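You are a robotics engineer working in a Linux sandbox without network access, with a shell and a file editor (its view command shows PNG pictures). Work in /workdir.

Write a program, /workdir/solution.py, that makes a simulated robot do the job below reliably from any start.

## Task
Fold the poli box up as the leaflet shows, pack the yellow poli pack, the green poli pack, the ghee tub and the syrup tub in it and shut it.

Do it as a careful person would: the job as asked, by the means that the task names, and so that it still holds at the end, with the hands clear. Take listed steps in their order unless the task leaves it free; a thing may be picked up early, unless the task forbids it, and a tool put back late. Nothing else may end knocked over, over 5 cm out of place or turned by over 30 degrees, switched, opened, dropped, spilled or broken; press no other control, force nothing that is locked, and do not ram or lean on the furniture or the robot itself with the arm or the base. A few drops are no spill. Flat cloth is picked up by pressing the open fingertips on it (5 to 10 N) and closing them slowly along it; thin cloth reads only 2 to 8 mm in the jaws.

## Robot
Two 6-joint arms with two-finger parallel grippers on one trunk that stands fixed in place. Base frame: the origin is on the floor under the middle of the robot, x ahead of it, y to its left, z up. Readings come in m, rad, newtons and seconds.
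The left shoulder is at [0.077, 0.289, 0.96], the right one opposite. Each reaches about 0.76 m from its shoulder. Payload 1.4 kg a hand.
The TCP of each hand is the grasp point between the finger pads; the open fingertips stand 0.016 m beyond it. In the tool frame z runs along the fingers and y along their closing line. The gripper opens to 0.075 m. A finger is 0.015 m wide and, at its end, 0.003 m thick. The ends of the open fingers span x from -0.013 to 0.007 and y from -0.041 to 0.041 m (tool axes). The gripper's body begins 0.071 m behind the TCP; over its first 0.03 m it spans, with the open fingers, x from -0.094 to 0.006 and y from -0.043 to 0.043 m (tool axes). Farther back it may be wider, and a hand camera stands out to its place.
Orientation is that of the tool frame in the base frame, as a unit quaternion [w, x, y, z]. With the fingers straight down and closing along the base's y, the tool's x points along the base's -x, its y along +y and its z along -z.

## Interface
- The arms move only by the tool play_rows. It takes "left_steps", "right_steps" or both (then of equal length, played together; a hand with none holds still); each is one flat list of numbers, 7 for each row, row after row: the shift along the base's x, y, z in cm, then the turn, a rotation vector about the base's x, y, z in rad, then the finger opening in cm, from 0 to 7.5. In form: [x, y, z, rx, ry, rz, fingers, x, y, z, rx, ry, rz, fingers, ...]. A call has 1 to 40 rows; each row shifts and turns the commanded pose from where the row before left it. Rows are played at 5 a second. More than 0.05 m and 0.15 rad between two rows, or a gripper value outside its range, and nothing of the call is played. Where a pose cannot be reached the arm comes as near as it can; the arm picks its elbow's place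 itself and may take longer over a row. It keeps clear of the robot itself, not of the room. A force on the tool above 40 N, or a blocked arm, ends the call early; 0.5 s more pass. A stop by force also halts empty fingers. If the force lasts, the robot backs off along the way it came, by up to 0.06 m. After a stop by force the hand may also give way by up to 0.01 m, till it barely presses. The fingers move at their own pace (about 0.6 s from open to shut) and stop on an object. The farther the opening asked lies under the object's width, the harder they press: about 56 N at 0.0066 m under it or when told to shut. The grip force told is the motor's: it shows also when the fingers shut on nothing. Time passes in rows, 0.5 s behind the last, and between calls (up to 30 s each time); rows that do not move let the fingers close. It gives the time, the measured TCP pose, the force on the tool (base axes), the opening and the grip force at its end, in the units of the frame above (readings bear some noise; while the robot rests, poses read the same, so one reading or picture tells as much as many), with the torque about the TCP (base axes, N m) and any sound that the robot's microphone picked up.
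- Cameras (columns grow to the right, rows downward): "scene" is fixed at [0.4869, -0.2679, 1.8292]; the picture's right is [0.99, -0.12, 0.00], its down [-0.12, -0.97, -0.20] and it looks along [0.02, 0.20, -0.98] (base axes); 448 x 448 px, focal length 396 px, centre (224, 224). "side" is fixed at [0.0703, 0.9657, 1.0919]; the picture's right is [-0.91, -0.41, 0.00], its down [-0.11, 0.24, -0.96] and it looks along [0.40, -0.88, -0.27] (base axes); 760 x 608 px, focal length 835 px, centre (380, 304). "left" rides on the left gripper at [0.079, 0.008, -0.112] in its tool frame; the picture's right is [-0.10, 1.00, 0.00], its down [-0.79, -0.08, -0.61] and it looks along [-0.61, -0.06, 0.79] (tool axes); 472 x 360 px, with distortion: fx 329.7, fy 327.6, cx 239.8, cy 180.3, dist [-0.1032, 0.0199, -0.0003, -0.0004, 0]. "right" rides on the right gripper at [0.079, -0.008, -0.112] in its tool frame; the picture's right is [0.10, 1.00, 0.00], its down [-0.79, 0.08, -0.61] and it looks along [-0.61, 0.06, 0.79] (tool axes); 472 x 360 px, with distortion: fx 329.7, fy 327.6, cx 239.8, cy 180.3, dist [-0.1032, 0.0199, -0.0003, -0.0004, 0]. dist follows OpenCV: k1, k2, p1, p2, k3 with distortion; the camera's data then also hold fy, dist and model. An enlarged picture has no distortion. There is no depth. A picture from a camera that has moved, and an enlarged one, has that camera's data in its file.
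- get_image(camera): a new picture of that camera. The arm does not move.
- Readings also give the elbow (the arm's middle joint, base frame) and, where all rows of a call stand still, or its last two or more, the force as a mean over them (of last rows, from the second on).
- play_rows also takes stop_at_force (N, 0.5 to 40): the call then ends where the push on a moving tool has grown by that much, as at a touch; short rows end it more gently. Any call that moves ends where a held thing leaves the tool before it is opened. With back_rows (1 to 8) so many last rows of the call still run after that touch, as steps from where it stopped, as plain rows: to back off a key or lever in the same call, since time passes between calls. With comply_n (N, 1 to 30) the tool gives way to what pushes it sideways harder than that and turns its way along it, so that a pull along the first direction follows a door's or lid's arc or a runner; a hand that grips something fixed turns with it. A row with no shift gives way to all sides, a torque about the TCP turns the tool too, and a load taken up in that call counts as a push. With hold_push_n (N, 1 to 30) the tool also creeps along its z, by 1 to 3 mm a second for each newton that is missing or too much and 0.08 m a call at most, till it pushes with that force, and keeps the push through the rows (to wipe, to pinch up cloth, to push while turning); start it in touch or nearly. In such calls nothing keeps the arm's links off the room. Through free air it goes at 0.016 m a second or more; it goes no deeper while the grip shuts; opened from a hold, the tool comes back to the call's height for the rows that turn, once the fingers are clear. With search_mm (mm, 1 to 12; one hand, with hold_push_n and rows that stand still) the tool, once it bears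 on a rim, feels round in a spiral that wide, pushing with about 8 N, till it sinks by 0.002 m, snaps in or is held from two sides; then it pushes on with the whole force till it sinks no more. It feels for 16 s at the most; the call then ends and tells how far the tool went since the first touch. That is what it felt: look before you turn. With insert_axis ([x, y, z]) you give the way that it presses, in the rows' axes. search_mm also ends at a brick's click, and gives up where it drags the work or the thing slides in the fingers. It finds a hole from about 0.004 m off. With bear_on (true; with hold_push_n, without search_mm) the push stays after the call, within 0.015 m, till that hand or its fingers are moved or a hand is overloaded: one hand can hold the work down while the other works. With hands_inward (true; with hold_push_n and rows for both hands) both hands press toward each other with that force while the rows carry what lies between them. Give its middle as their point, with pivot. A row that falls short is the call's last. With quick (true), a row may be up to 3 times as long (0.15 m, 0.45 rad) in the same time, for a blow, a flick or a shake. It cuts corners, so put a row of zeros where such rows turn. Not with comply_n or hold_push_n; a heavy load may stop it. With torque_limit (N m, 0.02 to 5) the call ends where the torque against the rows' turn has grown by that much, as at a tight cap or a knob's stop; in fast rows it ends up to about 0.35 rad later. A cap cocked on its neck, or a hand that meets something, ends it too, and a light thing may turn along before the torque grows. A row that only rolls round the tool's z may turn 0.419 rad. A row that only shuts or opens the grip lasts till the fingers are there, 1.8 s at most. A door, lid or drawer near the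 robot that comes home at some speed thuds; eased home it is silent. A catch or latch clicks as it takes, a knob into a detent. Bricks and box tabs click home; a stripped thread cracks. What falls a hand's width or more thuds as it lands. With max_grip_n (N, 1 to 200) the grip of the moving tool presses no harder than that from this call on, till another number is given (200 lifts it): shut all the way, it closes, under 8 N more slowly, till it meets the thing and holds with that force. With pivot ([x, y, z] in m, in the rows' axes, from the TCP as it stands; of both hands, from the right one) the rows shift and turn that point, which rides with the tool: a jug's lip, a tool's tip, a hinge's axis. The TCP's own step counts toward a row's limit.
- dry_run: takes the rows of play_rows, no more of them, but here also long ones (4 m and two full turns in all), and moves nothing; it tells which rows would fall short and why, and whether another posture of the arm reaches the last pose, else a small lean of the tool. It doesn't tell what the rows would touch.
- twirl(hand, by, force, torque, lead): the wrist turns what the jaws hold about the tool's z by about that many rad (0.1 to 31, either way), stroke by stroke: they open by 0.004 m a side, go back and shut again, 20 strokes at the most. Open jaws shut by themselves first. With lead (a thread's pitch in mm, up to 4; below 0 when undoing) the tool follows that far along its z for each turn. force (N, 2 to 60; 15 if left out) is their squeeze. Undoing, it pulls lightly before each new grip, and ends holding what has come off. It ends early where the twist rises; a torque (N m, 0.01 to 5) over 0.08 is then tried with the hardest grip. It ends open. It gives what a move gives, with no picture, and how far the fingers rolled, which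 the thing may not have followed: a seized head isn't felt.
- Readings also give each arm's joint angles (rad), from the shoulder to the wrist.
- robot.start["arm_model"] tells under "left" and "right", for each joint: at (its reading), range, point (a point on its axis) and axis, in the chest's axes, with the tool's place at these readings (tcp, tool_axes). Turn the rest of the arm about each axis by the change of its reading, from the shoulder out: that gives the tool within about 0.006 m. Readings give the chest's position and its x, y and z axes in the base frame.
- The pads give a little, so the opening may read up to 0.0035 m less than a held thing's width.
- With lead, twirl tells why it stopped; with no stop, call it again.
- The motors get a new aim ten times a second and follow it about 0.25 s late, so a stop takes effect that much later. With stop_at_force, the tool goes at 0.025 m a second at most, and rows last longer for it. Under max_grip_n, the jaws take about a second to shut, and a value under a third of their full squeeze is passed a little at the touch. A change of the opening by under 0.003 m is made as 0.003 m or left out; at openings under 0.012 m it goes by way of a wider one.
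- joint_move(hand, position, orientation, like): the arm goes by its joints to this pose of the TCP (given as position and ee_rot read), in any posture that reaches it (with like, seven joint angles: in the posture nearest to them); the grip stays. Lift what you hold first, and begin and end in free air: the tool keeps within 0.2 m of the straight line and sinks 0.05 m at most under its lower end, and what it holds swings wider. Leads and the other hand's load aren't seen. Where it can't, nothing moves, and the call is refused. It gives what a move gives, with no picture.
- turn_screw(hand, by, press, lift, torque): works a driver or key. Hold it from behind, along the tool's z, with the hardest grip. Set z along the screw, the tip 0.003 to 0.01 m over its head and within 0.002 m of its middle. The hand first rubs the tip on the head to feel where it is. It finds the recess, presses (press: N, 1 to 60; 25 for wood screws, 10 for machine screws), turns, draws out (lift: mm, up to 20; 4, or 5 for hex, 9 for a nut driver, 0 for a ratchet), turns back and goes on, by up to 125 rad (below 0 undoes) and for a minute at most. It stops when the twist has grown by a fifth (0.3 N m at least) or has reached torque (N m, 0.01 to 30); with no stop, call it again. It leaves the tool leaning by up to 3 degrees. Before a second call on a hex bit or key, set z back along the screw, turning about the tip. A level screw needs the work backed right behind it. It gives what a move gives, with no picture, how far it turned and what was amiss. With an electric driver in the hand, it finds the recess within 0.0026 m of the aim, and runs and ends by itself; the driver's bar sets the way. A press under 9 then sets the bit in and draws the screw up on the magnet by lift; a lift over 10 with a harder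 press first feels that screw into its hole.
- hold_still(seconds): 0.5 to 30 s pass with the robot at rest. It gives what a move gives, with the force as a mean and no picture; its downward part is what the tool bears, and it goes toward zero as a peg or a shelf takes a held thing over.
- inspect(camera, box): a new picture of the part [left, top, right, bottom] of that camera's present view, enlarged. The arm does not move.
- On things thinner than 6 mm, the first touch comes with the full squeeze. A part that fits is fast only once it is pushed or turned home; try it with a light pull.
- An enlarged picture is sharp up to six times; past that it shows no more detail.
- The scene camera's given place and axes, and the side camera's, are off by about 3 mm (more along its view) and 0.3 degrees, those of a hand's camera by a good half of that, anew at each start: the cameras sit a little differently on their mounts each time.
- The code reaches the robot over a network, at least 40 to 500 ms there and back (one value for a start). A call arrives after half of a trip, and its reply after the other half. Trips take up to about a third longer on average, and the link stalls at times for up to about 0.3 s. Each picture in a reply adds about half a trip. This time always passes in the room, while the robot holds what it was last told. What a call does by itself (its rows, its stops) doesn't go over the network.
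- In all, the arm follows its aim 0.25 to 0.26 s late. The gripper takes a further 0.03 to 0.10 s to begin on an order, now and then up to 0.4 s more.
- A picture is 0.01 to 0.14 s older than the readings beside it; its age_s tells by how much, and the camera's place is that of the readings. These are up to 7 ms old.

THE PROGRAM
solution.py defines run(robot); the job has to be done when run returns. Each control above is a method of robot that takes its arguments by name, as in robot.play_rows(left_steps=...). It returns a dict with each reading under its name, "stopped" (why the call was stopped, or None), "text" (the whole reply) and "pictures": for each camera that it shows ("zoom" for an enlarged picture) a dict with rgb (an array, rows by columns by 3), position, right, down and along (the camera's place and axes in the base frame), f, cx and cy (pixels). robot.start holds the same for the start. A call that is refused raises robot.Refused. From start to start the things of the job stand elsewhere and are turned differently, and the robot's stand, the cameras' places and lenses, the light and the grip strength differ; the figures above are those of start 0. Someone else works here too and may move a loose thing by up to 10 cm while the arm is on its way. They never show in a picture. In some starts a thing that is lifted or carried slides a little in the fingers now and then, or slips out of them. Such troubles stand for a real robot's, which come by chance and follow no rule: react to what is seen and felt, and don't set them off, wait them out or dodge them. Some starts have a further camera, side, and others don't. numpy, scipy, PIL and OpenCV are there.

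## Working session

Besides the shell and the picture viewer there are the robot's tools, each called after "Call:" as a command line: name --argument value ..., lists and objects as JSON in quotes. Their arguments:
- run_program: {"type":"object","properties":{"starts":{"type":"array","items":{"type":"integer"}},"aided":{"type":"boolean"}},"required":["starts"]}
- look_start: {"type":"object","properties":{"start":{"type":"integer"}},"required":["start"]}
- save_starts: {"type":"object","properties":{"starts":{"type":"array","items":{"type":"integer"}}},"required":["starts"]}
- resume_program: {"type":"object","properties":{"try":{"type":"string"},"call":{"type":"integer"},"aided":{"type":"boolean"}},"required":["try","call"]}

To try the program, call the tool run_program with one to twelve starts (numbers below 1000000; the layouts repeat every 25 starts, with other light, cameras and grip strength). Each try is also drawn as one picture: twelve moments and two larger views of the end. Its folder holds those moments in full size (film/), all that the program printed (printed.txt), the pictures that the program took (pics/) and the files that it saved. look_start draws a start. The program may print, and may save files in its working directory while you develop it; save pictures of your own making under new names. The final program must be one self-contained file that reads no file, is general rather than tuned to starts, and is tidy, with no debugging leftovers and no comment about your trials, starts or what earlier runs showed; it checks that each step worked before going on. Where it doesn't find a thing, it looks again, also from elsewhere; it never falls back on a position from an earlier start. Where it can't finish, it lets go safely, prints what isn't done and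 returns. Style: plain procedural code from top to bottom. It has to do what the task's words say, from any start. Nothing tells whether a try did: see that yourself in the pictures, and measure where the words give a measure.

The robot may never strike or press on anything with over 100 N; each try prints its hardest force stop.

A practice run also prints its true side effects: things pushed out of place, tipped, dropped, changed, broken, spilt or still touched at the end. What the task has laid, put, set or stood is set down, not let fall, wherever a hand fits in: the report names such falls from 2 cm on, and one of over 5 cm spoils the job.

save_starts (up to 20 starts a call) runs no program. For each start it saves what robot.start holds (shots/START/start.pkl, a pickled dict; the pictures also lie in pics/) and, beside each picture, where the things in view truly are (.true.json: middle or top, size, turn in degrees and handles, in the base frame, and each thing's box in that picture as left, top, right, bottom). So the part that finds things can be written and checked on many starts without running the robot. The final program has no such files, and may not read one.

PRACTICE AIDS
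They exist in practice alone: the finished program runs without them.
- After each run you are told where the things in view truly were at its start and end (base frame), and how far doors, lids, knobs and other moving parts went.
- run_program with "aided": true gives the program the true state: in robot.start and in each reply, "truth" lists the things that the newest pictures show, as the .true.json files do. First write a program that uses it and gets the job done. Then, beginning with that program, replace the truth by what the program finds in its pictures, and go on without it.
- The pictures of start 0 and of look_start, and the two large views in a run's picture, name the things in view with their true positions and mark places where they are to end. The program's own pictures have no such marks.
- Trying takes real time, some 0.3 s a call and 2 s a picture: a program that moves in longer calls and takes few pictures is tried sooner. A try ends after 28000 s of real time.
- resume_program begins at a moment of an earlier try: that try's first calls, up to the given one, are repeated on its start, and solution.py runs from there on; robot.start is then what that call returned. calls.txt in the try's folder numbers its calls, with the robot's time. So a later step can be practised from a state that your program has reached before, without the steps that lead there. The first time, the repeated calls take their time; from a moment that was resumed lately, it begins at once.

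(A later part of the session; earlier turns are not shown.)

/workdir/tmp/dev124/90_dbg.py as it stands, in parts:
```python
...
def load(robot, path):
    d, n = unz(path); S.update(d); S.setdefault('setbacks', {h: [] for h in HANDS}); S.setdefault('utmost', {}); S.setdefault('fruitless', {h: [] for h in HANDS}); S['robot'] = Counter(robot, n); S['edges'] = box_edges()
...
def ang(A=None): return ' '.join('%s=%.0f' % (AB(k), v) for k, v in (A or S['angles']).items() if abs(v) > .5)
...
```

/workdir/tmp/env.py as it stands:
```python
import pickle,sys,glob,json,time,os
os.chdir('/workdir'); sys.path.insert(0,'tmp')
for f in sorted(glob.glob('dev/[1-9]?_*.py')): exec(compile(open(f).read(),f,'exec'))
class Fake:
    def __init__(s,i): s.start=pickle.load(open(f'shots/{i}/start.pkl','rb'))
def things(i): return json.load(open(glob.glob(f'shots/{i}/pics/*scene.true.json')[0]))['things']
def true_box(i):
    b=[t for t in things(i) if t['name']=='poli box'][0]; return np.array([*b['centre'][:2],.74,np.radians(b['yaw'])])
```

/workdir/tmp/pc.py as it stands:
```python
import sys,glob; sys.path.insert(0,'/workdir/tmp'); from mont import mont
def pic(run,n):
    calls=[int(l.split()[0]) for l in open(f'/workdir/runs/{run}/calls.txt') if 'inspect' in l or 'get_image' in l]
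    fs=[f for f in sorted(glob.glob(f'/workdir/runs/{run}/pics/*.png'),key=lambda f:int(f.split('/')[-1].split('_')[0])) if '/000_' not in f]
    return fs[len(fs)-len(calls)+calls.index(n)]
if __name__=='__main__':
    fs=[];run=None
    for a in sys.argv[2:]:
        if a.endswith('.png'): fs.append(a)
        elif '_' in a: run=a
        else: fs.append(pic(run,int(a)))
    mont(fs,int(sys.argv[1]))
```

Call:
run_program --starts '[1012,1013,1014,1015,1016,1017,1018,1019,1020,1021,1022,1023]'

```text
start 1012: the program ran to its end; ended at 2548 s after 785 calls; force stops 1, the hardest at 40 N; side effects: none; picture: runs/124_start1012/film.png
truly, at the start (base frame, m): poli box middle [0.509, 0.207, 0.741], turned 9.0 degrees; poli pack middle [0.549, -0.151, 0.757], turned -89.0 degrees; poli box inside top [0.509, 0.208, 0.743], turned 9.0 degrees; poli pack middle [0.469, -0.152, 0.757], turned -89.0 degrees; ghee tub middle [0.383, -0.108, 0.759], turned -89.0 degrees; syrup tub middle [0.385, -0.198, 0.759], turned -89.0 degrees; poli box left side middle [0.395, 0.188, 0.741], turned to 0.0 degrees (shut 90.0, open 0.0); poli box left front ear middle [0.415, 0.067, 0.741], turned to -0.0 degrees (shut 90.0, open 0.0); poli box left back ear middle [0.376, 0.306, 0.741], turned to 0.0 degrees (shut 90.0, open 0.0); poli box front wall middle [0.529, 0.087, 0.741], turned to -0.0 degrees (shut 90.0, open 0.0); poli box wall top middle [0.534, 0.06, 0.741], turned to -0.0 degrees (shut 90.0, open 0.0); poli box inner wall middle [0.538, 0.034, 0.741], turned to 0.0 degrees (shut 90.0, open 0.0); poli box back wall middle [0.49, 0.326, 0.741], turned to -0.0 degrees (shut 90.0, open 0.0); poli box left lid wing middle [0.366, 0.426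, 0.741], turned to 0.0 degrees (shut 90.0, open 0.0); order tray middle [0.464, -0.152, 0.746], turned -89.0 degrees; poli box right side middle [0.624, 0.226, 0.741], turned to 0.0 degrees (shut 90.0, open 0.0)
truly, at the end (base frame, m): poli box middle [0.419, 0.097, 0.741], turned 6.0 degrees; poli pack middle [0.419, 0.072, 0.756], turned 8.0 degrees; poli box inside top [0.419, 0.098, 0.743], turned 6.0 degrees; poli pack middle [0.395, 0.12, 0.756], turned 8.0 degrees; ghee tub middle [0.37, 0.162, 0.758], turned -146.0 degrees; syrup tub middle [0.437, 0.173, 0.758], turned 178.0 degrees
truly, parts that move: poli box left side turns from 90 (shut) to 0 (open) degrees: 0 at the start, 0 to 160.5 on the way, 91.4 at the end; poli box left front ear turns from 90 (shut) to 0 (open) degrees: -0 at the start, -77.8 to 158.2 on the way, 89.6 at the end; poli box left back ear turns from 90 (shut) to 0 (open) degrees: 0 at the start, -77.7 to 155.7 on the way, 89.5 at the end; poli box front wall turns from 90 (shut) to 0 (open) degrees: -0 at the start, -3.7 to 90.6 on the way, 89.4 at the end; poli box wall top turns from 90 (shut) to 0 (open) degrees: -0 at the start, -0.1 to 94.6 on the way, 94.3 at the end; poli box inner wall turns from 90 (shut) to 0 (open) degrees: 0 at the start, 0 to 111 on the way, 84.9 at the end; poli box back wall turns from 90 (shut) to 0 (open) degrees: -0 at the start, -3.4 to 90.5 on the way, 87.5 at the end; poli box left lid wing turns from 90 (shut) to 0 (open) degrees: 0 at the start, -0.2 to 157 on the way, 89.5 at the end

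start 1013: the program ran to its end; ended at 1893 s after 529 calls; force stops 0; side effects: none; picture: runs/124_start1013/film.png
truly, at the start (base frame, m): poli box middle [0.256, 0.18, 0.741], turned 57.0 degrees; poli pack middle [0.614, 0.087, 0.757], turned -37.0 degrees; poli box inside top [0.254, 0.181, 0.743], turned 57.0 degrees; poli pack middle [0.566, 0.023, 0.757], turned -37.0 degrees; ghee tub middle [0.48, -0.019, 0.759], turned -37.0 degrees; syrup tub middle [0.552, -0.072, 0.759], turned -37.0 degrees; poli box right side middle [0.318, 0.277, 0.741], turned to 0.0 degrees (shut 90.0, open 0.0); poli box right front ear middle [0.421, 0.211, 0.741], turned to -0.0 degrees (shut 90.0, open 0.0); poli box front wall middle [0.357, 0.115, 0.741], turned to -0.0 degrees (shut 90.0, open 0.0); poli box right back ear middle [0.217, 0.342, 0.741], turned to 0.0 degrees (shut 90.0, open 0.0); box leaflet middle [0.533, 0.439, 0.873], turned -42.0 degrees; poli box wall top middle [0.38, 0.1, 0.741], turned to -0.0 degrees (shut 90.0, open 0.0); poli box inner wall middle [0.403, 0.086, 0.741], turned to 0.0 degrees (shut 90.0, open 0.0); poli box back wall middle [0.154, 0.245, 0.741], turned to -0.0 degrees (shut 90.0, open 0.0); poli box left side middle [0.193, 0.082, 0.741], turned to 0.0 degrees (shut 90.0, open 0.0); poli box left front ear middle [0.297, 0.017, 0.741], turned to -0.0 degrees (shut 90.0, open 0.0)
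truly, at the end (base frame, m): poli box middle [0.33, 0.093, 0.741], turned 172.0 degrees; poli pack middle [0.331, 0.139, 0.756], turned -8.0 degrees; poli box inside top [0.33, 0.092, 0.743], turned 172.0 degrees; poli pack middle [0.315, 0.083, 0.756], turned -8.0 degrees; ghee tub middle [0.352, 0.024, 0.758], turned 144.0 degrees; syrup tub middle [0.28, 0.037, 0.758], turned 173.0 degrees
truly, parts that move: poli box right side turns from 90 (shut) to 0 (open) degrees: 0 at the start, 0 to 159.4 on the way, 90.3 at the end; poli box right front ear turns from 90 (shut) to 0 (open) degrees: -0 at the start, -74 to 155.5 on the way, 89.6 at the end; poli box front wall turns from 90 (shut) to 0 (open) degrees: -0 at the start, -1.3 to 90.7 on the way, 89.4 at the end; poli box right back ear turns from 90 (shut) to 0 (open) degrees: 0 at the start, -74 to 157.8 on the way, 89.4 at the end; poli box wall top turns from 90 (shut) to 0 (open) degrees: -0 at the start, -0.1 to 90.7 on the way, 89.4 at the end; poli box inner wall turns from 90 (shut) to 0 (open) degrees: 0 at the start, 0 to 109.7 on the way, 89.8 at the end; poli box back wall turns from 90 (shut) to 0 (open) degrees: -0 at the start, -4.3 to 90.5 on the way, 87.5 at the end; poli box left side turns from 90 (shut) to 0 (open) degrees: 0 at the start, 0 to 160 on the way, 89.9 at the end

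start 1014: the program ran to its end; ended at 2144 s after 604 calls; force stops 0; side effects: none; picture: runs/124_start1014/film.png
truly, at the start (base frame, m): poli box middle [0.289, 0.214, 0.741], turned 35.0 degrees; poli pack middle [0.549, 0.02, 0.757], turned -47.0 degrees; poli box inside top [0.288, 0.215, 0.743], turned 35.0 degrees; poli pack middle [0.491, -0.035, 0.757], turned -47.0 degrees; ghee tub middle [0.399, -0.061, 0.759], turned -47.0 degrees; syrup tub middle [0.461, -0.126, 0.759], turned -47.0 degrees; poli box front wall middle [0.359, 0.115, 0.741], turned to -0.0 degrees (shut 90.0, open 0.0); poli box left side middle [0.194, 0.147, 0.741], turned to 0.0 degrees (shut 90.0, open 0.0); poli box wall top middle [0.374, 0.092, 0.741], turned to -0.0 degrees (shut 90.0, open 0.0); poli box left front ear middle [0.265, 0.047, 0.741], turned to -0.0 degrees (shut 90.0, open 0.0); poli box inner wall middle [0.39, 0.07, 0.741], turned to 0.0 degrees (shut 90.0, open 0.0); poli box right side middle [0.384, 0.28, 0.741], turned to 0.0 degrees (shut 90.0, open 0.0); poli box right front ear middle [0.454, 0.18, 0.741], turned to -0.0 degrees (shut 90.0, open 0.0); poli box back wall middle [0.22, 0.312, 0.741], turned to -0.0 degrees (shut 90.0, open 0.0); poli box right back ear middle [0.314, 0.378, 0.741], turned to 0.0 degrees (shut 90.0, open 0.0); order tray middle [0.488, -0.039, 0.746], turned -47.0 degrees
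truly, at the end (base frame, m): poli box middle [0.336, 0.199, 0.741], turned 180.0 degrees; poli pack middle [0.334, 0.241, 0.756], turned 180.0 degrees; poli box inside top [0.336, 0.197, 0.743], turned 180.0 degrees; poli pack middle [0.335, 0.18, 0.756], turned 179.0 degrees; ghee tub middle [0.373, 0.128, 0.758], turned -90.0 degrees; syrup tub middle [0.299, 0.138, 0.759], turned -179.0 degrees
truly, parts that move: poli box front wall turns from 90 (shut) to 0 (open) degrees: -0 at the start, -5.6 to 90.9 on the way, 89.4 at the end; poli box left side turns from 90 (shut) to 0 (open) degrees: 0 at the start, 0 to 160 on the way, 90.9 at the end; poli box wall top turns from 90 (shut) to 0 (open) degrees: -0 at the start, -0.2 to 93.6 on the way, 88.9 at the end; poli box left front ear turns from 90 (shut) to 0 (open) degrees: -0 at the start, -76 to 157.7 on the way, 89.6 at the end; poli box inner wall turns from 90 (shut) to 0 (open) degrees: 0 at the start, 0 to 111.1 on the way, 90.2 at the end; poli box right side turns from 90 (shut) to 0 (open) degrees: 0 at the start, 0 to 160.4 on the way, 89.5 at the end; poli box right front ear turns from 90 (shut) to 0 (open) degrees: -0 at the start, -77.3 to 158.9 on the way, 89.6 at the end; poli box back wall turns from 90 (shut) to 0 (open) degrees: -0 at the start, -2.6 to 90.5 on the way, 89 at the end

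start 1015: the program ran to its end; ended at 2027 s after 609 calls; force stops 1, the hardest at 40 N; side effects: none; picture: runs/124_start1015/film.png
truly, at the start (base frame, m): poli box middle [0.413, 0.199, 0.741], turned 22.0 degrees; poli pack middle [0.716, 0.003, 0.757], turned -45.0 degrees; poli box inside top [0.413, 0.2, 0.743], turned 22.0 degrees; poli pack middle [0.66, -0.054, 0.757], turned -45.0 degrees; ghee tub middle [0.568, -0.083, 0.759], turned -45.0 degrees; syrup tub middle [0.632, -0.146, 0.759], turned -45.0 degrees; poli box left side middle [0.306, 0.156, 0.741], turned to 0.0 degrees (shut 90.0, open 0.0); poli box left back ear middle [0.262, 0.268, 0.741], turned to 0.0 degrees (shut 90.0, open 0.0); poli box back wall middle [0.369, 0.311, 0.741], turned to -0.0 degrees (shut 90.0, open 0.0); poli box left front ear middle [0.351, 0.042, 0.741], turned to -0.0 degrees (shut 90.0, open 0.0); poli box front wall middle [0.458, 0.086, 0.741], turned to -0.0 degrees (shut 90.0, open 0.0); poli box left lid wing middle [0.227, 0.383, 0.741], turned to 0.0 degrees (shut 90.0, open 0.0); poli box wall top middle [0.468, 0.061, 0.741], turned to -0.0 degrees (shut 90.0, open 0.0); poli box lid middle [0.327, 0.418, 0.741], turned to 0.0 degrees (shut 90.0, open 0.0); poli box right side middle [0.521, 0.241, 0.741], turned to 0.0 degrees (shut 90.0, open 0.0); poli box inner wall middle [0.478, 0.036, 0.741], turned to 0.0 degrees (shut 90.0, open 0.0)
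truly, at the end (base frame, m): poli box middle [0.435, 0.148, 0.741], turned 149.0 degrees; poli pack middle [0.455, 0.185, 0.756], turned 148.0 degrees; poli box inside top [0.434, 0.147, 0.743], turned 149.0 degrees; poli pack middle [0.428, 0.135, 0.756], turned 149.0 degrees; ghee tub middle [0.43, 0.069, 0.758], turned -121.0 degrees; syrup tub middle [0.369, 0.107, 0.758], turned -121.0 degrees
truly, parts that move: poli box left side turns from 90 (shut) to 0 (open) degrees: 0 at the start, 0 to 159.3 on the way, 90.2 at the end; poli box left back ear turns from 90 (shut) to 0 (open) degrees: 0 at the start, -73.8 to 157.7 on the way, 89.9 at the end; poli box back wall turns from 90 (shut) to 0 (open) degrees: -0 at the start, -2.4 to 90.5 on the way, 87.8 at the end; poli box left front ear turns from 90 (shut) to 0 (open) degrees: -0 at the start, -73.8 to 153.6 on the way, 89.6 at the end; poli box front wall turns from 90 (shut) to 0 (open) degrees: -0 at the start, -1.4 to 90.6 on the way, 89.4 at the end; poli box left lid wing turns from 90 (shut) to 0 (open) degrees: 0 at the start, 0 to 159.3 on the way, 93.3 at the end; poli box wall top turns from 90 (shut) to 0 (open) degrees: -0 at the start, -0.1 to 91.8 on the way, 91.3 at the end; poli box lid turns from 90 (shut) to 0 (open) degrees: 0 at the start, -1.1 to 94.2 on the way, 94.2 at the end

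start 1016: the program ran to its end; ended at 1887 s after 557 calls; force stops 0; side effects: poli tray was pushed out of place; picture: runs/124_start1016/film.png
truly, at the start (base frame, m): poli box middle [0.393, 0.189, 0.741], turned 34.0 degrees; poli pack middle [0.668, -0.021, 0.757], turned -33.0 degrees; poli box inside top [0.392, 0.191, 0.743], turned 34.0 degrees; poli pack middle [0.624, -0.088, 0.757], turned -33.0 degrees; ghee tub middle [0.54, -0.135, 0.759], turned -33.0 degrees; syrup tub middle [0.615, -0.184, 0.759], turned -33.0 degrees; poli box left side middle [0.297, 0.125, 0.741], turned to 0.0 degrees (shut 90.0, open 0.0); poli box back wall middle [0.326, 0.29, 0.741], turned to -0.0 degrees (shut 90.0, open 0.0); poli box left back ear middle [0.23, 0.225, 0.741], turned to 0.0 degrees (shut 90.0, open 0.0); poli box front wall middle [0.46, 0.089, 0.741], turned to -0.0 degrees (shut 90.0, open 0.0); poli box right side middle [0.489, 0.254, 0.741], turned to 0.0 degrees (shut 90.0, open 0.0); poli box left front ear middle [0.365, 0.023, 0.741], turned to -0.0 degrees (shut 90.0, open 0.0); poli box wall top middle [0.475, 0.066, 0.741], turned to -0.0 degrees (shut 90.0, open 0.0); poli box right back ear middle [0.422, 0.353, 0.741], turned to 0.0 degrees (shut 90.0, open 0.0); poli box inner wall middle [0.49, 0.044, 0.741], turned to 0.0 degrees (shut 90.0, open 0.0); poli box right front ear middle [0.557, 0.152, 0.741], turned to -0.0 degrees (shut 90.0, open 0.0)
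truly, at the end (base frame, m): poli box middle [0.376, 0.097, 0.741], turned 163.0 degrees; poli pack middle [0.392, 0.145, 0.756], turned 165.0 degrees; poli box inside top [0.376, 0.096, 0.743], turned 163.0 degrees; poli pack middle [0.377, 0.091, 0.756], turned 163.0 degrees; ghee tub middle [0.401, 0.034, 0.758], turned 12.0 degrees; syrup tub middle [0.321, 0.05, 0.758], turned 11.0 degrees
truly, parts that move: poli box left side turns from 90 (shut) to 0 (open) degrees: 0 at the start, 0 to 160 on the way, 91.3 at the end; poli box back wall turns from 90 (shut) to 0 (open) degrees: -0 at the start, -2.3 to 90.5 on the way, 88.1 at the end; poli box left back ear turns from 90 (shut) to 0 (open) degrees: 0 at the start, -76.1 to 156.9 on the way, 90 at the end; poli box front wall turns from 90 (shut) to 0 (open) degrees: -0 at the start, -0.6 to 90.6 on the way, 89.4 at the end; poli box right side turns from 90 (shut) to 0 (open) degrees: 0 at the start, 0 to 160 on the way, 89.5 at the end; poli box left front ear turns from 90 (shut) to 0 (open) degrees: -0 at the start, -76.1 to 158.1 on the way, 89.6 at the end; poli box wall top turns from 90 (shut) to 0 (open) degrees: -0 at the start, -0.1 to 89.6 on the way, 89.3 at the end; poli box right back ear turns from 90 (shut) to 0 (open) degrees: 0 at the start, -76 to 140.6 on the way, 89.4 at the end

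start 1017: the program ran to its end; ended at 1529 s after 462 calls; force stops 0; side effects: none; picture: runs/124_start1017/film.png
truly, at the start (base frame, m): poli box middle [0.457, 0.105, 0.741], turned 74.0 degrees; poli pack middle [0.738, -0.088, 0.757], turned -34.0 degrees; poli box inside top [0.455, 0.105, 0.743], turned 74.0 degrees; poli pack middle [0.693, -0.154, 0.757], turned -34.0 degrees; ghee tub middle [0.608, -0.199, 0.759], turned -34.0 degrees; syrup tub middle [0.683, -0.25, 0.759], turned -34.0 degrees; poli box back wall middle [0.341, 0.138, 0.741], turned to -0.0 degrees (shut 90.0, open 0.0); poli box lid middle [0.229, 0.169, 0.741], turned to -0.0 degrees (shut 90.0, open 0.0); poli box left back ear middle [0.31, 0.026, 0.741], turned to 0.0 degrees (shut 90.0, open 0.0); poli box left lid wing middle [0.198, 0.068, 0.741], turned to 0.0 degrees (shut 90.0, open 0.0); poli box right back ear middle [0.373, 0.249, 0.741], turned to 0.0 degrees (shut 90.0, open 0.0); poli box right lid wing middle [0.255, 0.272, 0.741], turned to 0.0 degrees (shut 90.0, open 0.0); poli box left side middle [0.425, -0.007, 0.741], turned to 0.0 degrees (shut 90.0, open 0.0); poli box lid flap middle [0.123, 0.199, 0.741], turned to 0.0 degrees (shut 90.0, open 0.0); poli box right side middle [0.488, 0.216, 0.741], turned to 0.0 degrees (shut 90.0, open 0.0); poli box front wall middle [0.573, 0.072, 0.741], turned to -0.0 degrees (shut 90.0, open 0.0)
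truly, at the end (base frame, m): poli box middle [0.433, 0.165, 0.741], turned 139.0 degrees; poli pack middle [0.463, 0.199, 0.756], turned 139.0 degrees; poli box inside top [0.432, 0.164, 0.743], turned 139.0 degrees; poli pack middle [0.425, 0.155, 0.756], turned 139.0 degrees; ghee tub middle [0.422, 0.094, 0.758], turned -40.0 degrees; syrup tub middle [0.369, 0.142, 0.758], turned -40.0 degrees
truly, parts that move: poli box back wall turns from 90 (shut) to 0 (open) degrees: -0 at the start, -2.3 to 90.5 on the way, 87.5 at the end; poli box lid turns from 90 (shut) to 0 (open) degrees: -0 at the start, -2.6 to 94.5 on the way, 94.5 at the end; poli box left back ear turns from 90 (shut) to 0 (open) degrees: 0 at the start, -76.1 to 157.3 on the way, 90 at the end; poli box left lid wing turns from 90 (shut) to 0 (open) degrees: 0 at the start, 0 to 156 on the way, 91.2 at the end; poli box right back ear turns from 90 (shut) to 0 (open) degrees: 0 at the start, -77.1 to 157.8 on the way, 89.7 at the end; poli box right lid wing turns from 90 (shut) to 0 (open) degrees: 0 at the start, 0 to 156.8 on the way, 91.8 at the end; poli box left side turns from 90 (shut) to 0 (open) degrees: 0 at the start, 0 to 160.1 on the way, 90.3 at the end; poli box lid flap turns from 90 (shut) to 0 (open) degrees: 0 at the start, -18.4 to 122.6 on the way, 85.2 at the end

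start 1018: the program ran to its end; ended at 1876 s after 530 calls; force stops 0; side effects: none; picture: runs/124_start1018/film.png
truly, at the start (base frame, m): poli box middle [0.469, 0.196, 0.741], turned 4.0 degrees; poli pack middle [0.553, -0.135, 0.757], turned -92.0 degrees; poli box inside top [0.469, 0.198, 0.743], turned 4.0 degrees; poli pack middle [0.474, -0.132, 0.757], turned -92.0 degrees; ghee tub middle [0.39, -0.083, 0.759], turned -92.0 degrees; syrup tub middle [0.387, -0.173, 0.759], turned -92.0 degrees; order tray middle [0.469, -0.131, 0.746], turned -92.0 degrees; poli box left side middle [0.353, 0.189, 0.741], turned to 0.0 degrees (shut 90.0, open 0.0); poli box left front ear middle [0.361, 0.067, 0.741], turned to -0.0 degrees (shut 90.0, open 0.0); poli box inner wall middle [0.48, 0.022, 0.741], turned to 0.0 degrees (shut 90.0, open 0.0); poli box front wall middle [0.476, 0.076, 0.741], turned to -0.0 degrees (shut 90.0, open 0.0); poli box left back ear middle [0.346, 0.309, 0.741], turned to 0.0 degrees (shut 90.0, open 0.0); poli box wall top middle [0.478, 0.049, 0.741], turned to -0.0 degrees (shut 90.0, open 0.0); poli box back wall middle [0.461, 0.317, 0.741], turned to -0.0 degrees (shut 90.0, open 0.0); poli box right side middle [0.584, 0.204, 0.741], turned to 0.0 degrees (shut 90.0, open 0.0); poli box right front ear middle [0.592, 0.081, 0.741], turned to -0.0 degrees (shut 90.0, open 0.0)
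truly, at the end (base frame, m): poli box middle [0.44, 0.126, 0.741], turned 37.0 degrees; poli pack middle [0.398, 0.101, 0.756], turned -53.0 degrees; poli box inside top [0.439, 0.128, 0.743], turned 37.0 degrees; poli pack middle [0.436, 0.136, 0.756], turned 127.0 degrees; ghee tub middle [0.452, 0.194, 0.758], turned 37.0 degrees; syrup tub middle [0.495, 0.137, 0.758], turned 38.0 degrees
truly, parts that move: poli box left side turns from 90 (shut) to 0 (open) degrees: 0 at the start, 0 to 159.9 on the way, 90.4 at the end; poli box left front ear turns from 90 (shut) to 0 (open) degrees: -0 at the start, -75.8 to 157.8 on the way, 89.6 at the end; poli box inner wall turns from 90 (shut) to 0 (open) degrees: 0 at the start, 0 to 109.2 on the way, 88 at the end; poli box front wall turns from 90 (shut) to 0 (open) degrees: -0 at the start, -4 to 90.4 on the way, 89.4 at the end; poli box left back ear turns from 90 (shut) to 0 (open) degrees: 0 at the start, -75.8 to 158 on the way, 89.4 at the end; poli box wall top turns from 90 (shut) to 0 (open) degrees: -0 at the start, -0.2 to 96.1 on the way, 91.2 at the end; poli box back wall turns from 90 (shut) to 0 (open) degrees: -0 at the start, -2.3 to 90.5 on the way, 87.5 at the end; poli box right side turns from 90 (shut) to 0 (open) degrees: 0 at the start, 0 to 159.6 on the way, 89.9 at the end

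start 1019: the program ran to its end; ended at 1716 s after 500 calls; force stops 0; side effects: none; picture: runs/124_start1019/film.png
truly, at the start (base frame, m): poli box middle [0.383, 0.111, 0.741], turned 51.0 degrees; poli pack middle [0.694, -0.216, 0.757], turned -139.0 degrees; poli box inside top [0.381, 0.112, 0.743], turned 51.0 degrees; poli pack middle [0.642, -0.156, 0.757], turned -139.0 degrees; ghee tub middle [0.62, -0.062, 0.759], turned -139.0 degrees; syrup tub middle [0.552, -0.121, 0.759], turned -139.0 degrees; poli box left back ear middle [0.217, 0.096, 0.741], turned to 0.0 degrees (shut 90.0, open 0.0); poli box left side middle [0.31, 0.021, 0.741], turned to 0.0 degrees (shut 90.0, open 0.0); poli box back wall middle [0.289, 0.186, 0.741], turned to -0.0 degrees (shut 90.0, open 0.0); poli box left lid wing middle [0.13, 0.178, 0.741], turned to 0.0 degrees (shut 90.0, open 0.0); poli box left front ear middle [0.406, -0.056, 0.741], turned to -0.0 degrees (shut 90.0, open 0.0); poli box lid middle [0.199, 0.259, 0.741], turned to 0.0 degrees (shut 90.0, open 0.0); poli box front wall middle [0.477, 0.035, 0.741], turned to -0.0 degrees (shut 90.0, open 0.0); poli box right back ear middle [0.361, 0.276, 0.741], turned to 0.0 degrees (shut 90.0, open 0.0); poli box right side middle [0.455, 0.201, 0.741], turned to 0.0 degrees (shut 90.0, open 0.0); poli box wall top middle [0.498, 0.018, 0.741], turned to -0.0 degrees (shut 90.0, open 0.0)
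truly, at the end (base frame, m): poli box middle [0.335, 0.286, 0.741], turned -171.0 degrees; poli pack middle [0.338, 0.326, 0.756], turned -172.0 degrees; poli box inside top [0.335, 0.284, 0.743], turned -171.0 degrees; poli pack middle [0.338, 0.269, 0.756], turned 9.0 degrees; ghee tub middle [0.389, 0.223, 0.758], turned 70.0 degrees; syrup tub middle [0.316, 0.21, 0.758], turned 73.0 degrees
truly, parts that move: poli box left back ear turns from 90 (shut) to 0 (open) degrees: 0 at the start, -76.2 to 156.7 on the way, 89.4 at the end; poli box left side turns from 90 (shut) to 0 (open) degrees: 0 at the start, 0 to 160.1 on the way, 90.1 at the end; poli box back wall turns from 90 (shut) to 0 (open) degrees: -0 at the start, -2.3 to 90.5 on the way, 87.5 at the end; poli box left lid wing turns from 90 (shut) to 0 (open) degrees: 0 at the start, 0 to 158 on the way, 92.6 at the end; poli box left front ear turns from 90 (shut) to 0 (open) degrees: -0 at the start, -76.2 to 158.5 on the way, 89.6 at the end; poli box lid turns from 90 (shut) to 0 (open) degrees: 0 at the start, -0.3 to 94.6 on the way, 94.5 at the end; poli box front wall turns from 90 (shut) to 0 (open) degrees: -0 at the start, -2.4 to 90.8 on the way, 89.4 at the end; poli box right back ear turns from 90 (shut) to 0 (open) degrees: 0 at the start, -70.1 to 157 on the way, 89.4 at the end

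start 1020: the program ran to its end; ended at 1781 s after 500 calls; force stops 0; side effects: none; picture: runs/124_start1020/film.png
truly, at the start (base frame, m): poli box middle [0.44, 0.202, 0.741], turned 14.0 degrees; poli pack middle [0.469, -0.125, 0.757], turned -91.0 degrees; poli box inside top [0.439, 0.203, 0.743], turned 14.0 degrees; poli pack middle [0.389, -0.123, 0.757], turned -91.0 degrees; ghee tub middle [0.305, -0.077, 0.759], turned -91.0 degrees; syrup tub middle [0.304, -0.167, 0.759], turned -91.0 degrees; poli box left side middle [0.328, 0.173, 0.741], turned to 0.0 degrees (shut 90.0, open 0.0); order tray middle [0.384, -0.123, 0.746], turned -91.0 degrees; poli box left front ear middle [0.358, 0.055, 0.741], turned to -0.0 degrees (shut 90.0, open 0.0); poli box left back ear middle [0.298, 0.29, 0.741], turned to 0.0 degrees (shut 90.0, open 0.0); poli box front wall middle [0.469, 0.084, 0.741], turned to -0.0 degrees (shut 90.0, open 0.0); poli box wall top middle [0.476, 0.058, 0.741], turned to -0.0 degrees (shut 90.0, open 0.0); poli box back wall middle [0.41, 0.319, 0.741], turned to -0.0 degrees (shut 90.0, open 0.0); poli box inner wall middle [0.482, 0.032, 0.741], turned to 0.0 degrees (shut 90.0, open 0.0); poli box right side middle [0.552, 0.23, 0.741], turned to 0.0 degrees (shut 90.0, open 0.0); poli box left lid wing middle [0.279, 0.408, 0.741], turned to 0.0 degrees (shut 90.0, open 0.0)
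truly, at the end (base frame, m): poli box middle [0.352, 0.308, 0.741], turned -154.0 degrees; poli pack middle [0.33, 0.348, 0.756], turned -153.0 degrees; poli box inside top [0.353, 0.306, 0.743], turned -154.0 degrees; poli pack middle [0.35, 0.294, 0.756], turned -154.0 degrees; ghee tub middle [0.412, 0.275, 0.758], turned 26.0 degrees; syrup tub middle [0.352, 0.232, 0.758], turned -124.0 degrees; poli box wall top middle [0.31, 0.392, 0.789], turned to 90.9 degrees (shut 90.0, open 0.0)
truly, parts that move: poli box left side turns from 90 (shut) to 0 (open) degrees: 0 at the start, 0 to 160.4 on the way, 89.6 at the end; poli box left front ear turns from 90 (shut) to 0 (open) degrees: -0 at the start, -77.4 to 158.1 on the way, 89.6 at the end; poli box left back ear turns from 90 (shut) to 0 (open) degrees: 0 at the start, -77.4 to 158 on the way, 89.4 at the end; poli box front wall turns from 90 (shut) to 0 (open) degrees: -0 at the start, -3 to 90.7 on the way, 89.4 at the end; poli box wall top turns from 90 (shut) to 0 (open) degrees: -0 at the start, -0.2 to 93.5 on the way, 90.9 at the end; poli box back wall turns from 90 (shut) to 0 (open) degrees: -0 at the start, -2.4 to 90.5 on the way, 87.8 at the end; poli box inner wall turns from 90 (shut) to 0 (open) degrees: 0 at the start, 0 to 106.7 on the way, 88.3 at the end; poli box right side turns from 90 (shut) to 0 (open) degrees: 0 at the start, 0 to 152.2 on the way, 90.4 at the end

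start 1021: the program ran to its end; ended at 1953 s after 569 calls; force stops 0; side effects: none; picture: runs/124_start1021/film.png
truly, at the start (base frame, m): poli box middle [0.387, 0.096, 0.741], turned 49.0 degrees; poli pack middle [0.577, -0.236, 0.757], turned 149.0 degrees; poli box inside top [0.386, 0.097, 0.743], turned 49.0 degrees; poli pack middle [0.619, -0.168, 0.757], turned 149.0 degrees; ghee tub middle [0.702, -0.118, 0.759], turned 149.0 degrees; syrup tub middle [0.625, -0.072, 0.759], turned 149.0 degrees; poli box back wall middle [0.296, 0.176, 0.741], turned to -0.0 degrees (shut 90.0, open 0.0); poli box left side middle [0.311, 0.009, 0.741], turned to 0.0 degrees (shut 90.0, open 0.0); poli box left back ear middle [0.221, 0.089, 0.741], turned to 0.0 degrees (shut 90.0, open 0.0); poli box right side middle [0.463, 0.183, 0.741], turned to 0.0 degrees (shut 90.0, open 0.0); poli box right back ear middle [0.373, 0.262, 0.741], turned to 0.0 degrees (shut 90.0, open 0.0); poli box front wall middle [0.478, 0.016, 0.741], turned to -0.0 degrees (shut 90.0, open 0.0); poli box left front ear middle [0.403, -0.072, 0.741], turned to -0.0 degrees (shut 90.0, open 0.0); poli box lid middle [0.21, 0.252, 0.741], turned to 0.0 degrees (shut 90.0, open 0.0); poli box left lid wing middle [0.137, 0.174, 0.741], turned to 0.0 degrees (shut 90.0, open 0.0); poli box wall top middle [0.499, -0.002, 0.741], turned to -0.0 degrees (shut 90.0, open 0.0)
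truly, at the end (base frame, m): poli box middle [0.323, 0.124, 0.741], turned 177.0 degrees; poli pack middle [0.269, 0.129, 0.756], turned -94.0 degrees; poli box inside top [0.323, 0.122, 0.743], turned 177.0 degrees; poli pack middle [0.325, 0.116, 0.756], turned -93.0 degrees; ghee tub middle [0.369, 0.148, 0.759], turned 89.0 degrees; syrup tub middle [0.373, 0.075, 0.758], turned 179.0 degrees
truly, parts that move: poli box back wall turns from 90 (shut) to 0 (open) degrees: -0 at the start, -3.5 to 90.5 on the way, 87.6 at the end; poli box left side turns from 90 (shut) to 0 (open) degrees: 0 at the start, 0 to 151.8 on the way, 89.9 at the end; poli box left back ear turns from 90 (shut) to 0 (open) degrees: 0 at the start, -49.1 to 156.9 on the way, 90 at the end; poli box right side turns from 90 (shut) to 0 (open) degrees: 0 at the start, 0 to 159.9 on the way, 90 at the end; poli box right back ear turns from 90 (shut) to 0 (open) degrees: 0 at the start, -75.8 to 158 on the way, 90.4 at the end; poli box front wall turns from 90 (shut) to 0 (open) degrees: -0 at the start, -1.9 to 90.6 on the way, 89.4 at the end; poli box left front ear turns from 90 (shut) to 0 (open) degrees: -0 at the start, -43.3 to 157.5 on the way, 89.6 at the end; poli box lid turns from 90 (shut) to 0 (open) degrees: 0 at the start, -1.3 to 94.5 on the way, 94.5 at the end

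start 1022: the program ran to its end; ended at 1890 s after 552 calls; force stops 0; side effects: none; picture: runs/124_start1022/film.png
truly, at the start (base frame, m): poli box middle [0.4, 0.181, 0.741], turned 36.0 degrees; poli pack middle [0.678, -0.024, 0.757], turned -51.0 degrees; poli box inside top [0.399, 0.182, 0.743], turned 36.0 degrees; poli pack middle [0.616, -0.075, 0.757], turned -51.0 degrees; ghee tub middle [0.522, -0.094, 0.759], turned -51.0 degrees; syrup tub middle [0.579, -0.163, 0.759], turned -51.0 degrees; poli box left side middle [0.306, 0.113, 0.741], turned to 0.0 degrees (shut 90.0, open 0.0); poli box left back ear middle [0.236, 0.21, 0.741], turned to 0.0 degrees (shut 90.0, open 0.0); poli box left front ear middle [0.379, 0.014, 0.741], turned to -0.0 degrees (shut 90.0, open 0.0); poli box back wall middle [0.329, 0.278, 0.741], turned to -0.0 degrees (shut 90.0, open 0.0); poli box front wall middle [0.471, 0.083, 0.741], turned to -0.0 degrees (shut 90.0, open 0.0); poli box wall top middle [0.487, 0.061, 0.741], turned to -0.0 degrees (shut 90.0, open 0.0); poli box inner wall middle [0.503, 0.039, 0.741], turned to 0.0 degrees (shut 90.0, open 0.0); poli box right side middle [0.494, 0.249, 0.741], turned to 0.0 degrees (shut 90.0, open 0.0); poli box left lid wing middle [0.174, 0.312, 0.741], turned to 0.0 degrees (shut 90.0, open 0.0); poli box right back ear middle [0.423, 0.346, 0.741], turned to 0.0 degrees (shut 90.0, open 0.0)
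truly, at the end (base frame, m): poli box middle [0.41, 0.065, 0.741], turned 32.0 degrees; poli pack middle [0.422, 0.025, 0.756], turned -149.0 degrees; poli box inside top [0.409, 0.066, 0.743], turned 32.0 degrees; poli pack middle [0.401, 0.077, 0.756], turned -149.0 degrees; ghee tub middle [0.341, 0.103, 0.758], turned 121.0 degrees; syrup tub middle [0.406, 0.139, 0.758], turned 122.0 degrees
truly, parts that move: poli box left side turns from 90 (shut) to 0 (open) degrees: 0 at the start, 0 to 160.1 on the way, 89.6 at the end; poli box left back ear turns from 90 (shut) to 0 (open) degrees: 0 at the start, -76.3 to 157 on the way, 89.4 at the end; poli box left front ear turns from 90 (shut) to 0 (open) degrees: -0 at the start, -76.4 to 158 on the way, 89.6 at the end; poli box back wall turns from 90 (shut) to 0 (open) degrees: -0 at the start, -2.3 to 90.5 on the way, 87.5 at the end; poli box front wall turns from 90 (shut) to 0 (open) degrees: -0 at the start, -3.2 to 90.7 on the way, 89.4 at the end; poli box wall top turns from 90 (shut) to 0 (open) degrees: -0 at the start, -0.1 to 92 on the way, 89.4 at the end; poli box inner wall turns from 90 (shut) to 0 (open) degrees: 0 at the start, 0 to 109.7 on the way, 89.8 at the end; poli box right side turns from 90 (shut) to 0 (open) degrees: 0 at the start, 0 to 159.9 on the way, 90.4 at the end

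start 1023: the program ran to its end; ended at 1726 s after 511 calls; force stops 0; side effects: none; picture: runs/124_start1023/film.png
truly, at the start (base frame, m): poli box middle [0.305, 0.173, 0.741], turned 67.0 degrees; poli pack middle [0.678, -0.068, 0.757], turned -133.0 degrees; poli box inside top [0.303, 0.174, 0.743], turned 67.0 degrees; poli pack middle [0.619, -0.013, 0.757], turned -133.0 degrees; ghee tub middle [0.587, 0.077, 0.759], turned -133.0 degrees; syrup tub middle [0.526, 0.011, 0.759], turned -133.0 degrees; poli box right side middle [0.351, 0.279, 0.741], turned to 0.0 degrees (shut 90.0, open 0.0); poli box left front ear middle [0.371, 0.018, 0.741], turned to -0.0 degrees (shut 90.0, open 0.0); poli box front wall middle [0.416, 0.125, 0.741], turned to -0.0 degrees (shut 90.0, open 0.0); poli box right front ear middle [0.463, 0.231, 0.741], turned to -0.0 degrees (shut 90.0, open 0.0); poli box wall top middle [0.441, 0.114, 0.741], turned to -0.0 degrees (shut 90.0, open 0.0); poli box back wall middle [0.194, 0.221, 0.741], turned to -0.0 degrees (shut 90.0, open 0.0); poli box right back ear middle [0.24, 0.327, 0.741], turned to 0.0 degrees (shut 90.0, open 0.0); poli box left side middle [0.259, 0.067, 0.741], turned to 0.0 degrees (shut 90.0, open 0.0); poli box inner wall middle [0.465, 0.104, 0.741], turned to 0.0 degrees (shut 90.0, open 0.0); poli box lid middle [0.088, 0.267, 0.741], turned to 0.0 degrees (shut 90.0, open 0.0)
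truly, at the end (base frame, m): poli box middle [0.337, 0.158, 0.741], turned 171.0 degrees; poli pack middle [0.35, 0.202, 0.756], turned -8.0 degrees; poli box inside top [0.337, 0.156, 0.743], turned 171.0 degrees; poli pack middle [0.342, 0.145, 0.756], turned -9.0 degrees; ghee tub middle [0.364, 0.089, 0.758], turned 50.0 degrees; syrup tub middle [0.292, 0.098, 0.758], turned 82.0 degrees
truly, parts that move: poli box right side turns from 90 (shut) to 0 (open) degrees: 0 at the start, 0 to 160.1 on the way, 89.5 at the end; poli box left front ear turns from 90 (shut) to 0 (open) degrees: -0 at the start, -75.3 to 157.7 on the way, 89.6 at the end; poli box front wall turns from 90 (shut) to 0 (open) degrees: -0 at the start, -1.2 to 90.3 on the way, 89.4 at the end; poli box right front ear turns from 90 (shut) to 0 (open) degrees: -0 at the start, -76.4 to 157.5 on the way, 89.6 at the end; poli box wall top turns from 90 (shut) to 0 (open) degrees: -0 at the start, -0.2 to 89.8 on the way, 89.3 at the end; poli box back wall turns from 90 (shut) to 0 (open) degrees: -0 at the start, -2.5 to 90.5 on the way, 88.1 at the end; poli box right back ear turns from 90 (shut) to 0 (open) degrees: 0 at the start, -76.3 to 156.3 on the way, 89.5 at the end; poli box left side turns from 90 (shut) to 0 (open) degrees: 0 at the start, 0 to 159.8 on the way, 90.3 at the end
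```

```bash
cd /workdir; tmp/SUM runs/124_start*
```

```text
124_start1012:  1 (right hand): 40 N ; 1 there is no room for it; lift6 roll5 pinc1 roll1 pres1 pinc1 push1 roll2 pinc1 pack4 shut4   BW=87 L=96 LLW=92 RLW=90 LF=87
124_start1013:  lift2 roll5 pinc1 roll1 pres1 pinc1 push1 roll2 pinc1 pack4 shut1   BW=87 L=96 LLW=95 RLW=92 LF=87
124_start1014:  lift3 roll6 pinc1 roll1 pres1 pinc1 push1 roll2 pinc1 pack4 shut1   BW=88 L=94 LLW=93 RLW=94 LF=87
124_start1015:  1 (right hand): 40 N ; lift4 roll6 pinc1 roll1 pres1 pinc1 push1 roll2 pinc1 pack4 shut1   BW=88 L=95 LLW=93 RLW=92 LF=87
124_start1016:  1 Not tidied up: the tray is not back in i; 3 the pinch missed; lift3 roll4 pinc1 roll1 pres1 pinc1 push1 roll2 pinc1 pack4 shut1   BW=93 L=93 LLW=92 RLW=93 LF=87
124_start1017:  lift2 roll5 pinc1 roll1 pres1 pinc1 push1 roll2 pinc1 pack4 shut1   BW=87 L=96 LLW=91 RLW=92 LF=87
124_start1018:  1 there is no room for it; lift5 roll4 pinc1 roll1 pres1 pinc1 push1 roll2 pinc1 pack4 shut1   BW=87 L=96 LLW=93 RLW=91 LF=87
124_start1019:  lift2 roll5 pinc1 roll1 pres1 pinc1 push1 roll2 pinc1 pack4 shut1   BW=87 L=95 LLW=93 RLW=93 LF=87
124_start1020:  lift2 roll5 pinc1 roll1 pres1 pinc1 push1 roll2 pinc1 pack4 shut1   BW=87 L=97 LLW=91 RLW=91 LF=86
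124_start1021:  1 (right hand): the arm was blocked (hand ; 1 a pose was out of reach; lift4 roll4 pinc1 roll2 pres1 pinc1 push1 roll2 pinc1 pack4 shut1   BW=88 L=96 LLW=92 RLW=93 LF=87
124_start1022:  lift3 roll5 pinc1 roll1 pres1 pinc1 push1 roll2 pinc1 pack4 shut1   BW=87 L=96 LLW=92 RLW=94 LF=87
124_start1023:  1 (right hand): the arm was blocked (hand ; lift3 roll5 pinc1 roll1 pres1 pinc1 push1 roll2 pinc1 pack4 shut1   BW=87 L=95 LLW=92 RLW=91 LF=87
```

```bash
cd /workdir; tmp/L runs/124_start1016/log.txt | grep -v 'hardest press' | sed -n '/== shut/,$p' | cut -c1-150 | head -50; grep "slide tray" runs/124_start1016/log.txt | head -5
```

```text
== shut the box
shut_lid BW=88 L=93 LF=87
 slide tray [530, -47, 242] -> [710, -247, 302]
 see tray #510 q1.00 d[-10, 12, 0]
 see tray #520 q1.00 d[3, -3, -1]
 slide box [343, 100, -8] -> [363, 100, 162]
 see box #531 q0.97 d[10, -5, 1] LBE=91
 ready [373, 95, 163] merit 29 l c5 [0, 151, 177] t12 r29 r c12 [0, 103, 38] t29 r70 cpu 7
 see box #557 q0.91 d[0, 1, 0] BW=93 L=93 LF=87
@557 stage shut the box t=1886 real=1442
 slide box [373, 96, 163] -> [373, 96, 163]
 slide box [373, 96, 163] -> [373, 96, 163]
 slide box [373, 96, 163] -> [373, 96, 163]
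 slide box [373, 96, 163] -> [373, 96, 163]
Not tidied up: the tray is not back in its place
END 557 real 1443 LS=91 RS=89 LFE=90 RFE=90 LBE=91 RBE=84 FW=90 WT=90 IW=90 BW=93 L=93 LLW=92 RLW=93 LF=87
  slide tray [617, -95, 57] -> [697, -255, 127]
  slide tray [702, -248, 127] -> [522, -128, 137]
  slide tray [540, -120, 138] -> [540, -40, 248]
  slide tray [542, -118, 136] -> [542, -38, 246]
  slide tray [545, -116, 134] -> [545, -36, 244]
```

```bash
cd /workdir; tmp/L runs/124_start1012/log.txt | grep -v 'hardest press' | sed -n '/pinch_and_turn LF/,$p' | grep -v "see tray\|see [GYS]" | cut -c1-150 | head -70
```

```text
pinch_and_turn LF=64
 slide box [495, 4, 49] -> [475, 24, 9]
 see box #482 q0.95 d[-4, -4, 0] LF=-15
 ready [471, 21, 9] merit 62 l c5 [0, 277, 169] t63 r19 r c2 [0, -20, 6] t21 r-5
 see box #496 q0.93 d[-1, 0, 0] LF=60
@496 stage fold the lid t=1831 real=1413
== pack the goods
pack yellow poli pack r c4 [-88, -263, 14] t14 r5 r c0 [0, -41, 13] t14 r24 -14 (-14, 0)
 see box #509 q0.93 d[0, 0, 0] 
pack green poli pack r c4 [-96, -341, 14] t14 r-6 r c0 [0, 13, 13] t14 r29 -14 (-14, 0)
 see box #523 q0.93 d[0, 0, 0] 
pack ghee tub r c6 [-155, -422, 14] t25 r105 r c0 [-36, 63, 13] t18 r-53 -25 (-25, 0)
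 see box #538 q0.94 d[0, 0, 0] 
 slide box [470, 20, 9] -> [450, -40, 9]
 see box #551 q0.93 d[5, 5, 1] 
 slide tray [429, -339, 92] -> [429, -339, 92]
pack syrup tub r c4 [-48, -380, 14] t14 r-95 r c0 [36, 63, 13] t14 r110 14 (14, 0)
 see box #564 q0.94 d[0, 0, 0] 
@565 stage pack the goods t=2020 real=1534
== shut the box
shut_lid BW=88 L=93 LF=87
 slide box [455, -35, 10] -> [415, -75, 10]
 see box #575 q0.92 d[4, 3, 1] 
 ready [419, -71, 11] merit 40 r c15 [0, 131, 182] t22 r35 l c11 [0, 103, 38] t29 r29
 see box #647 q0.60 d[-2, -26, 0] BW=62 L=31 RLW=85 LF=69
 see box #648 q0.76 d[-1, -15, 0] BW=39 L=54 LF=69
shut_lid BW=88 L=93 LF=87
 slide box [415, -113, 10] -> [415, -93, 0]
 see box #658 q0.88 d[-6, -2, 2] 
 ready [409, -95, 2] merit 28 r c10 [0, 36, 183] t20 r32 l c11 [12, 103, 38] t15 r62 cpu 5
 >> 674 tuck_flap/shut_lid/attempt/_ ['stopped in row 3 (right hand): the held thing left the tool; the commanded pose is now the measured one']
 see box #691 q0.47 NO d[0, 0, 0] BW=40 L=53 LF=68
 see box #692 WIDE q0.75 d[-2, -52, 2] RS=93 BW=84 L=80 LF=85
 see box #693 q0.90 d[0, 0, 0] RS=94 BW=85 L=80 LF=88
shut_lid BW=88 L=93 LF=87
 slide box [406, -148, 4] -> [406, 112, 4]
 >> 698 move/drag ['stopped in row 20 (right hand): the force on the tool passed its limit at 40 N
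setback: stopped in row 20 (right hand): the force on the tool passed its limit at 40 N
 see box #705 q0.89 d[-3, -15, 1] BW=87 L=80 LF=90
shut_lid BW=88 L=93 LF=87
 slide box [403, -123, 4] -> [403, -103, 4]
 drag lag [ -6 -17 29] -4d F [ 0 6 -22]
 see box #715 q0.89 d[0, -20, 0] 
 ready [403, -122, 4] merit 44 r c0 [0, -85, 88] t3 r10 l c9 [0, 103, 38] t15 r69
 see box #755 q0.94 d[-2, -4, 1] BW=87 L=97 LF=87
@755 stage shut the box t=2456 real=1907
 slide box [401, -127, 5] -> [421, 93, 5]
 drag lag [-1 7 -1] +1d F [ 0 4 -9]
 see box #765 q0.94 d[1, 3, 1] 
 slide tray [433, -355, 94] -> [473, -155, 4]
 slide tray [485, -150, 6] -> [465, -150, -4]
END 785 real 1951 LS=92 RS=91 LFE=90 RFE=90 LBE=91 RBE=90 FW=90 WT=90 IW=90 BW=87 L=96 LLW=92 RLW=90 LF=87
```

```bash
cd /workdir; for r in 124_start1012 119_start157; do tmp/L runs/$r/log.txt | sed -n '/== lock/,/== pack/p' | grep "see box" | grep "LW=\|S=\|WT" | cut -c1-130; python3 - <<EOF
exec(open('/workdir/tmp/env.py').read())
L=open('runs/$r/log.txt').read(); n=re.findall(r'@(\d+) stage pack',L)[0]; load(None,f'runs/$r/state_{n}.pkz'); print(n,ang())
EOF
done; sed -n '576,647p' runs/124_start1012/calls.txt | awk '{printf "%.1f ", $2-p; p=$2}'; python3 tmp/pc.py 3 124_start1012 575 647 648 692 705 755
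```

```text
 see box #374 q0.99 d[-16, 12, -1] LS=89 RS=89 RFE=90 FW=90 WT=90 IW=90
 see box #380 q0.99 d[0, 0, 0] FW=90 WT=90 IW=90
 see box #447 q0.94 d[-1, 1, 0] LLW=91 LF=-10
 see box #472 q0.97 d[-5, -3, 0] RLW=91 LF=-18
565 LS=90 RS=90 LFE=90 RFE=90 LBE=88 RBE=89 FW=90 WT=90 IW=90 BW=32 L=16 LLW=92 RLW=89 LF=59
 see box #269 q0.99 d[-15, 18, -1] err[0, -2, 0] FW=90 WT=90 IW=90
 see box #276 q0.99 d[0, 0, 0] err[0, -2, 0] FW=90 WT=90 IW=90
 see box #323 q0.98 d[1, 0, 0] err[0, -1, 0] BW=33 RLW=93 LF=-4(-7)
 see box #349 q0.98 d[0, 0, 0] err[0, -1, 0] LLW=92 LF=-8(-8)
464 LS=90 RS=88 LFE=90 RFE=90 LBE=89 RBE=88 FW=90 WT=90 IW=90 BW=29 L=14 LLW=93 RLW=93 LF=62
2055.5 0.2 1.5 8.6 1.1 6.7 1.5 1.2 1.3 1.3 1.2 1.3 1.3 1.2 1.3 1.7 1.4 1.3 1.3 1.2 1.3 0.9 2.9 1.2 1.3 1.3 1.3 1.3 1.4 1.2 1.5 1.5 1.2 1.3 1.3 1.3 0.9 3.1 1.3 1.2 1.4 1.3 1.4 1.2 1.3 1.5 1.7 1.3 1.3 1.2 1.3 0.9 3.0 1.3 1.3 1.2 1.3 1.3 1.2 1.3 1.5 1.4 1.3 1.4 1.3 1.4 0.9 3.3 2.8 5.5 6.5 0.2 
```

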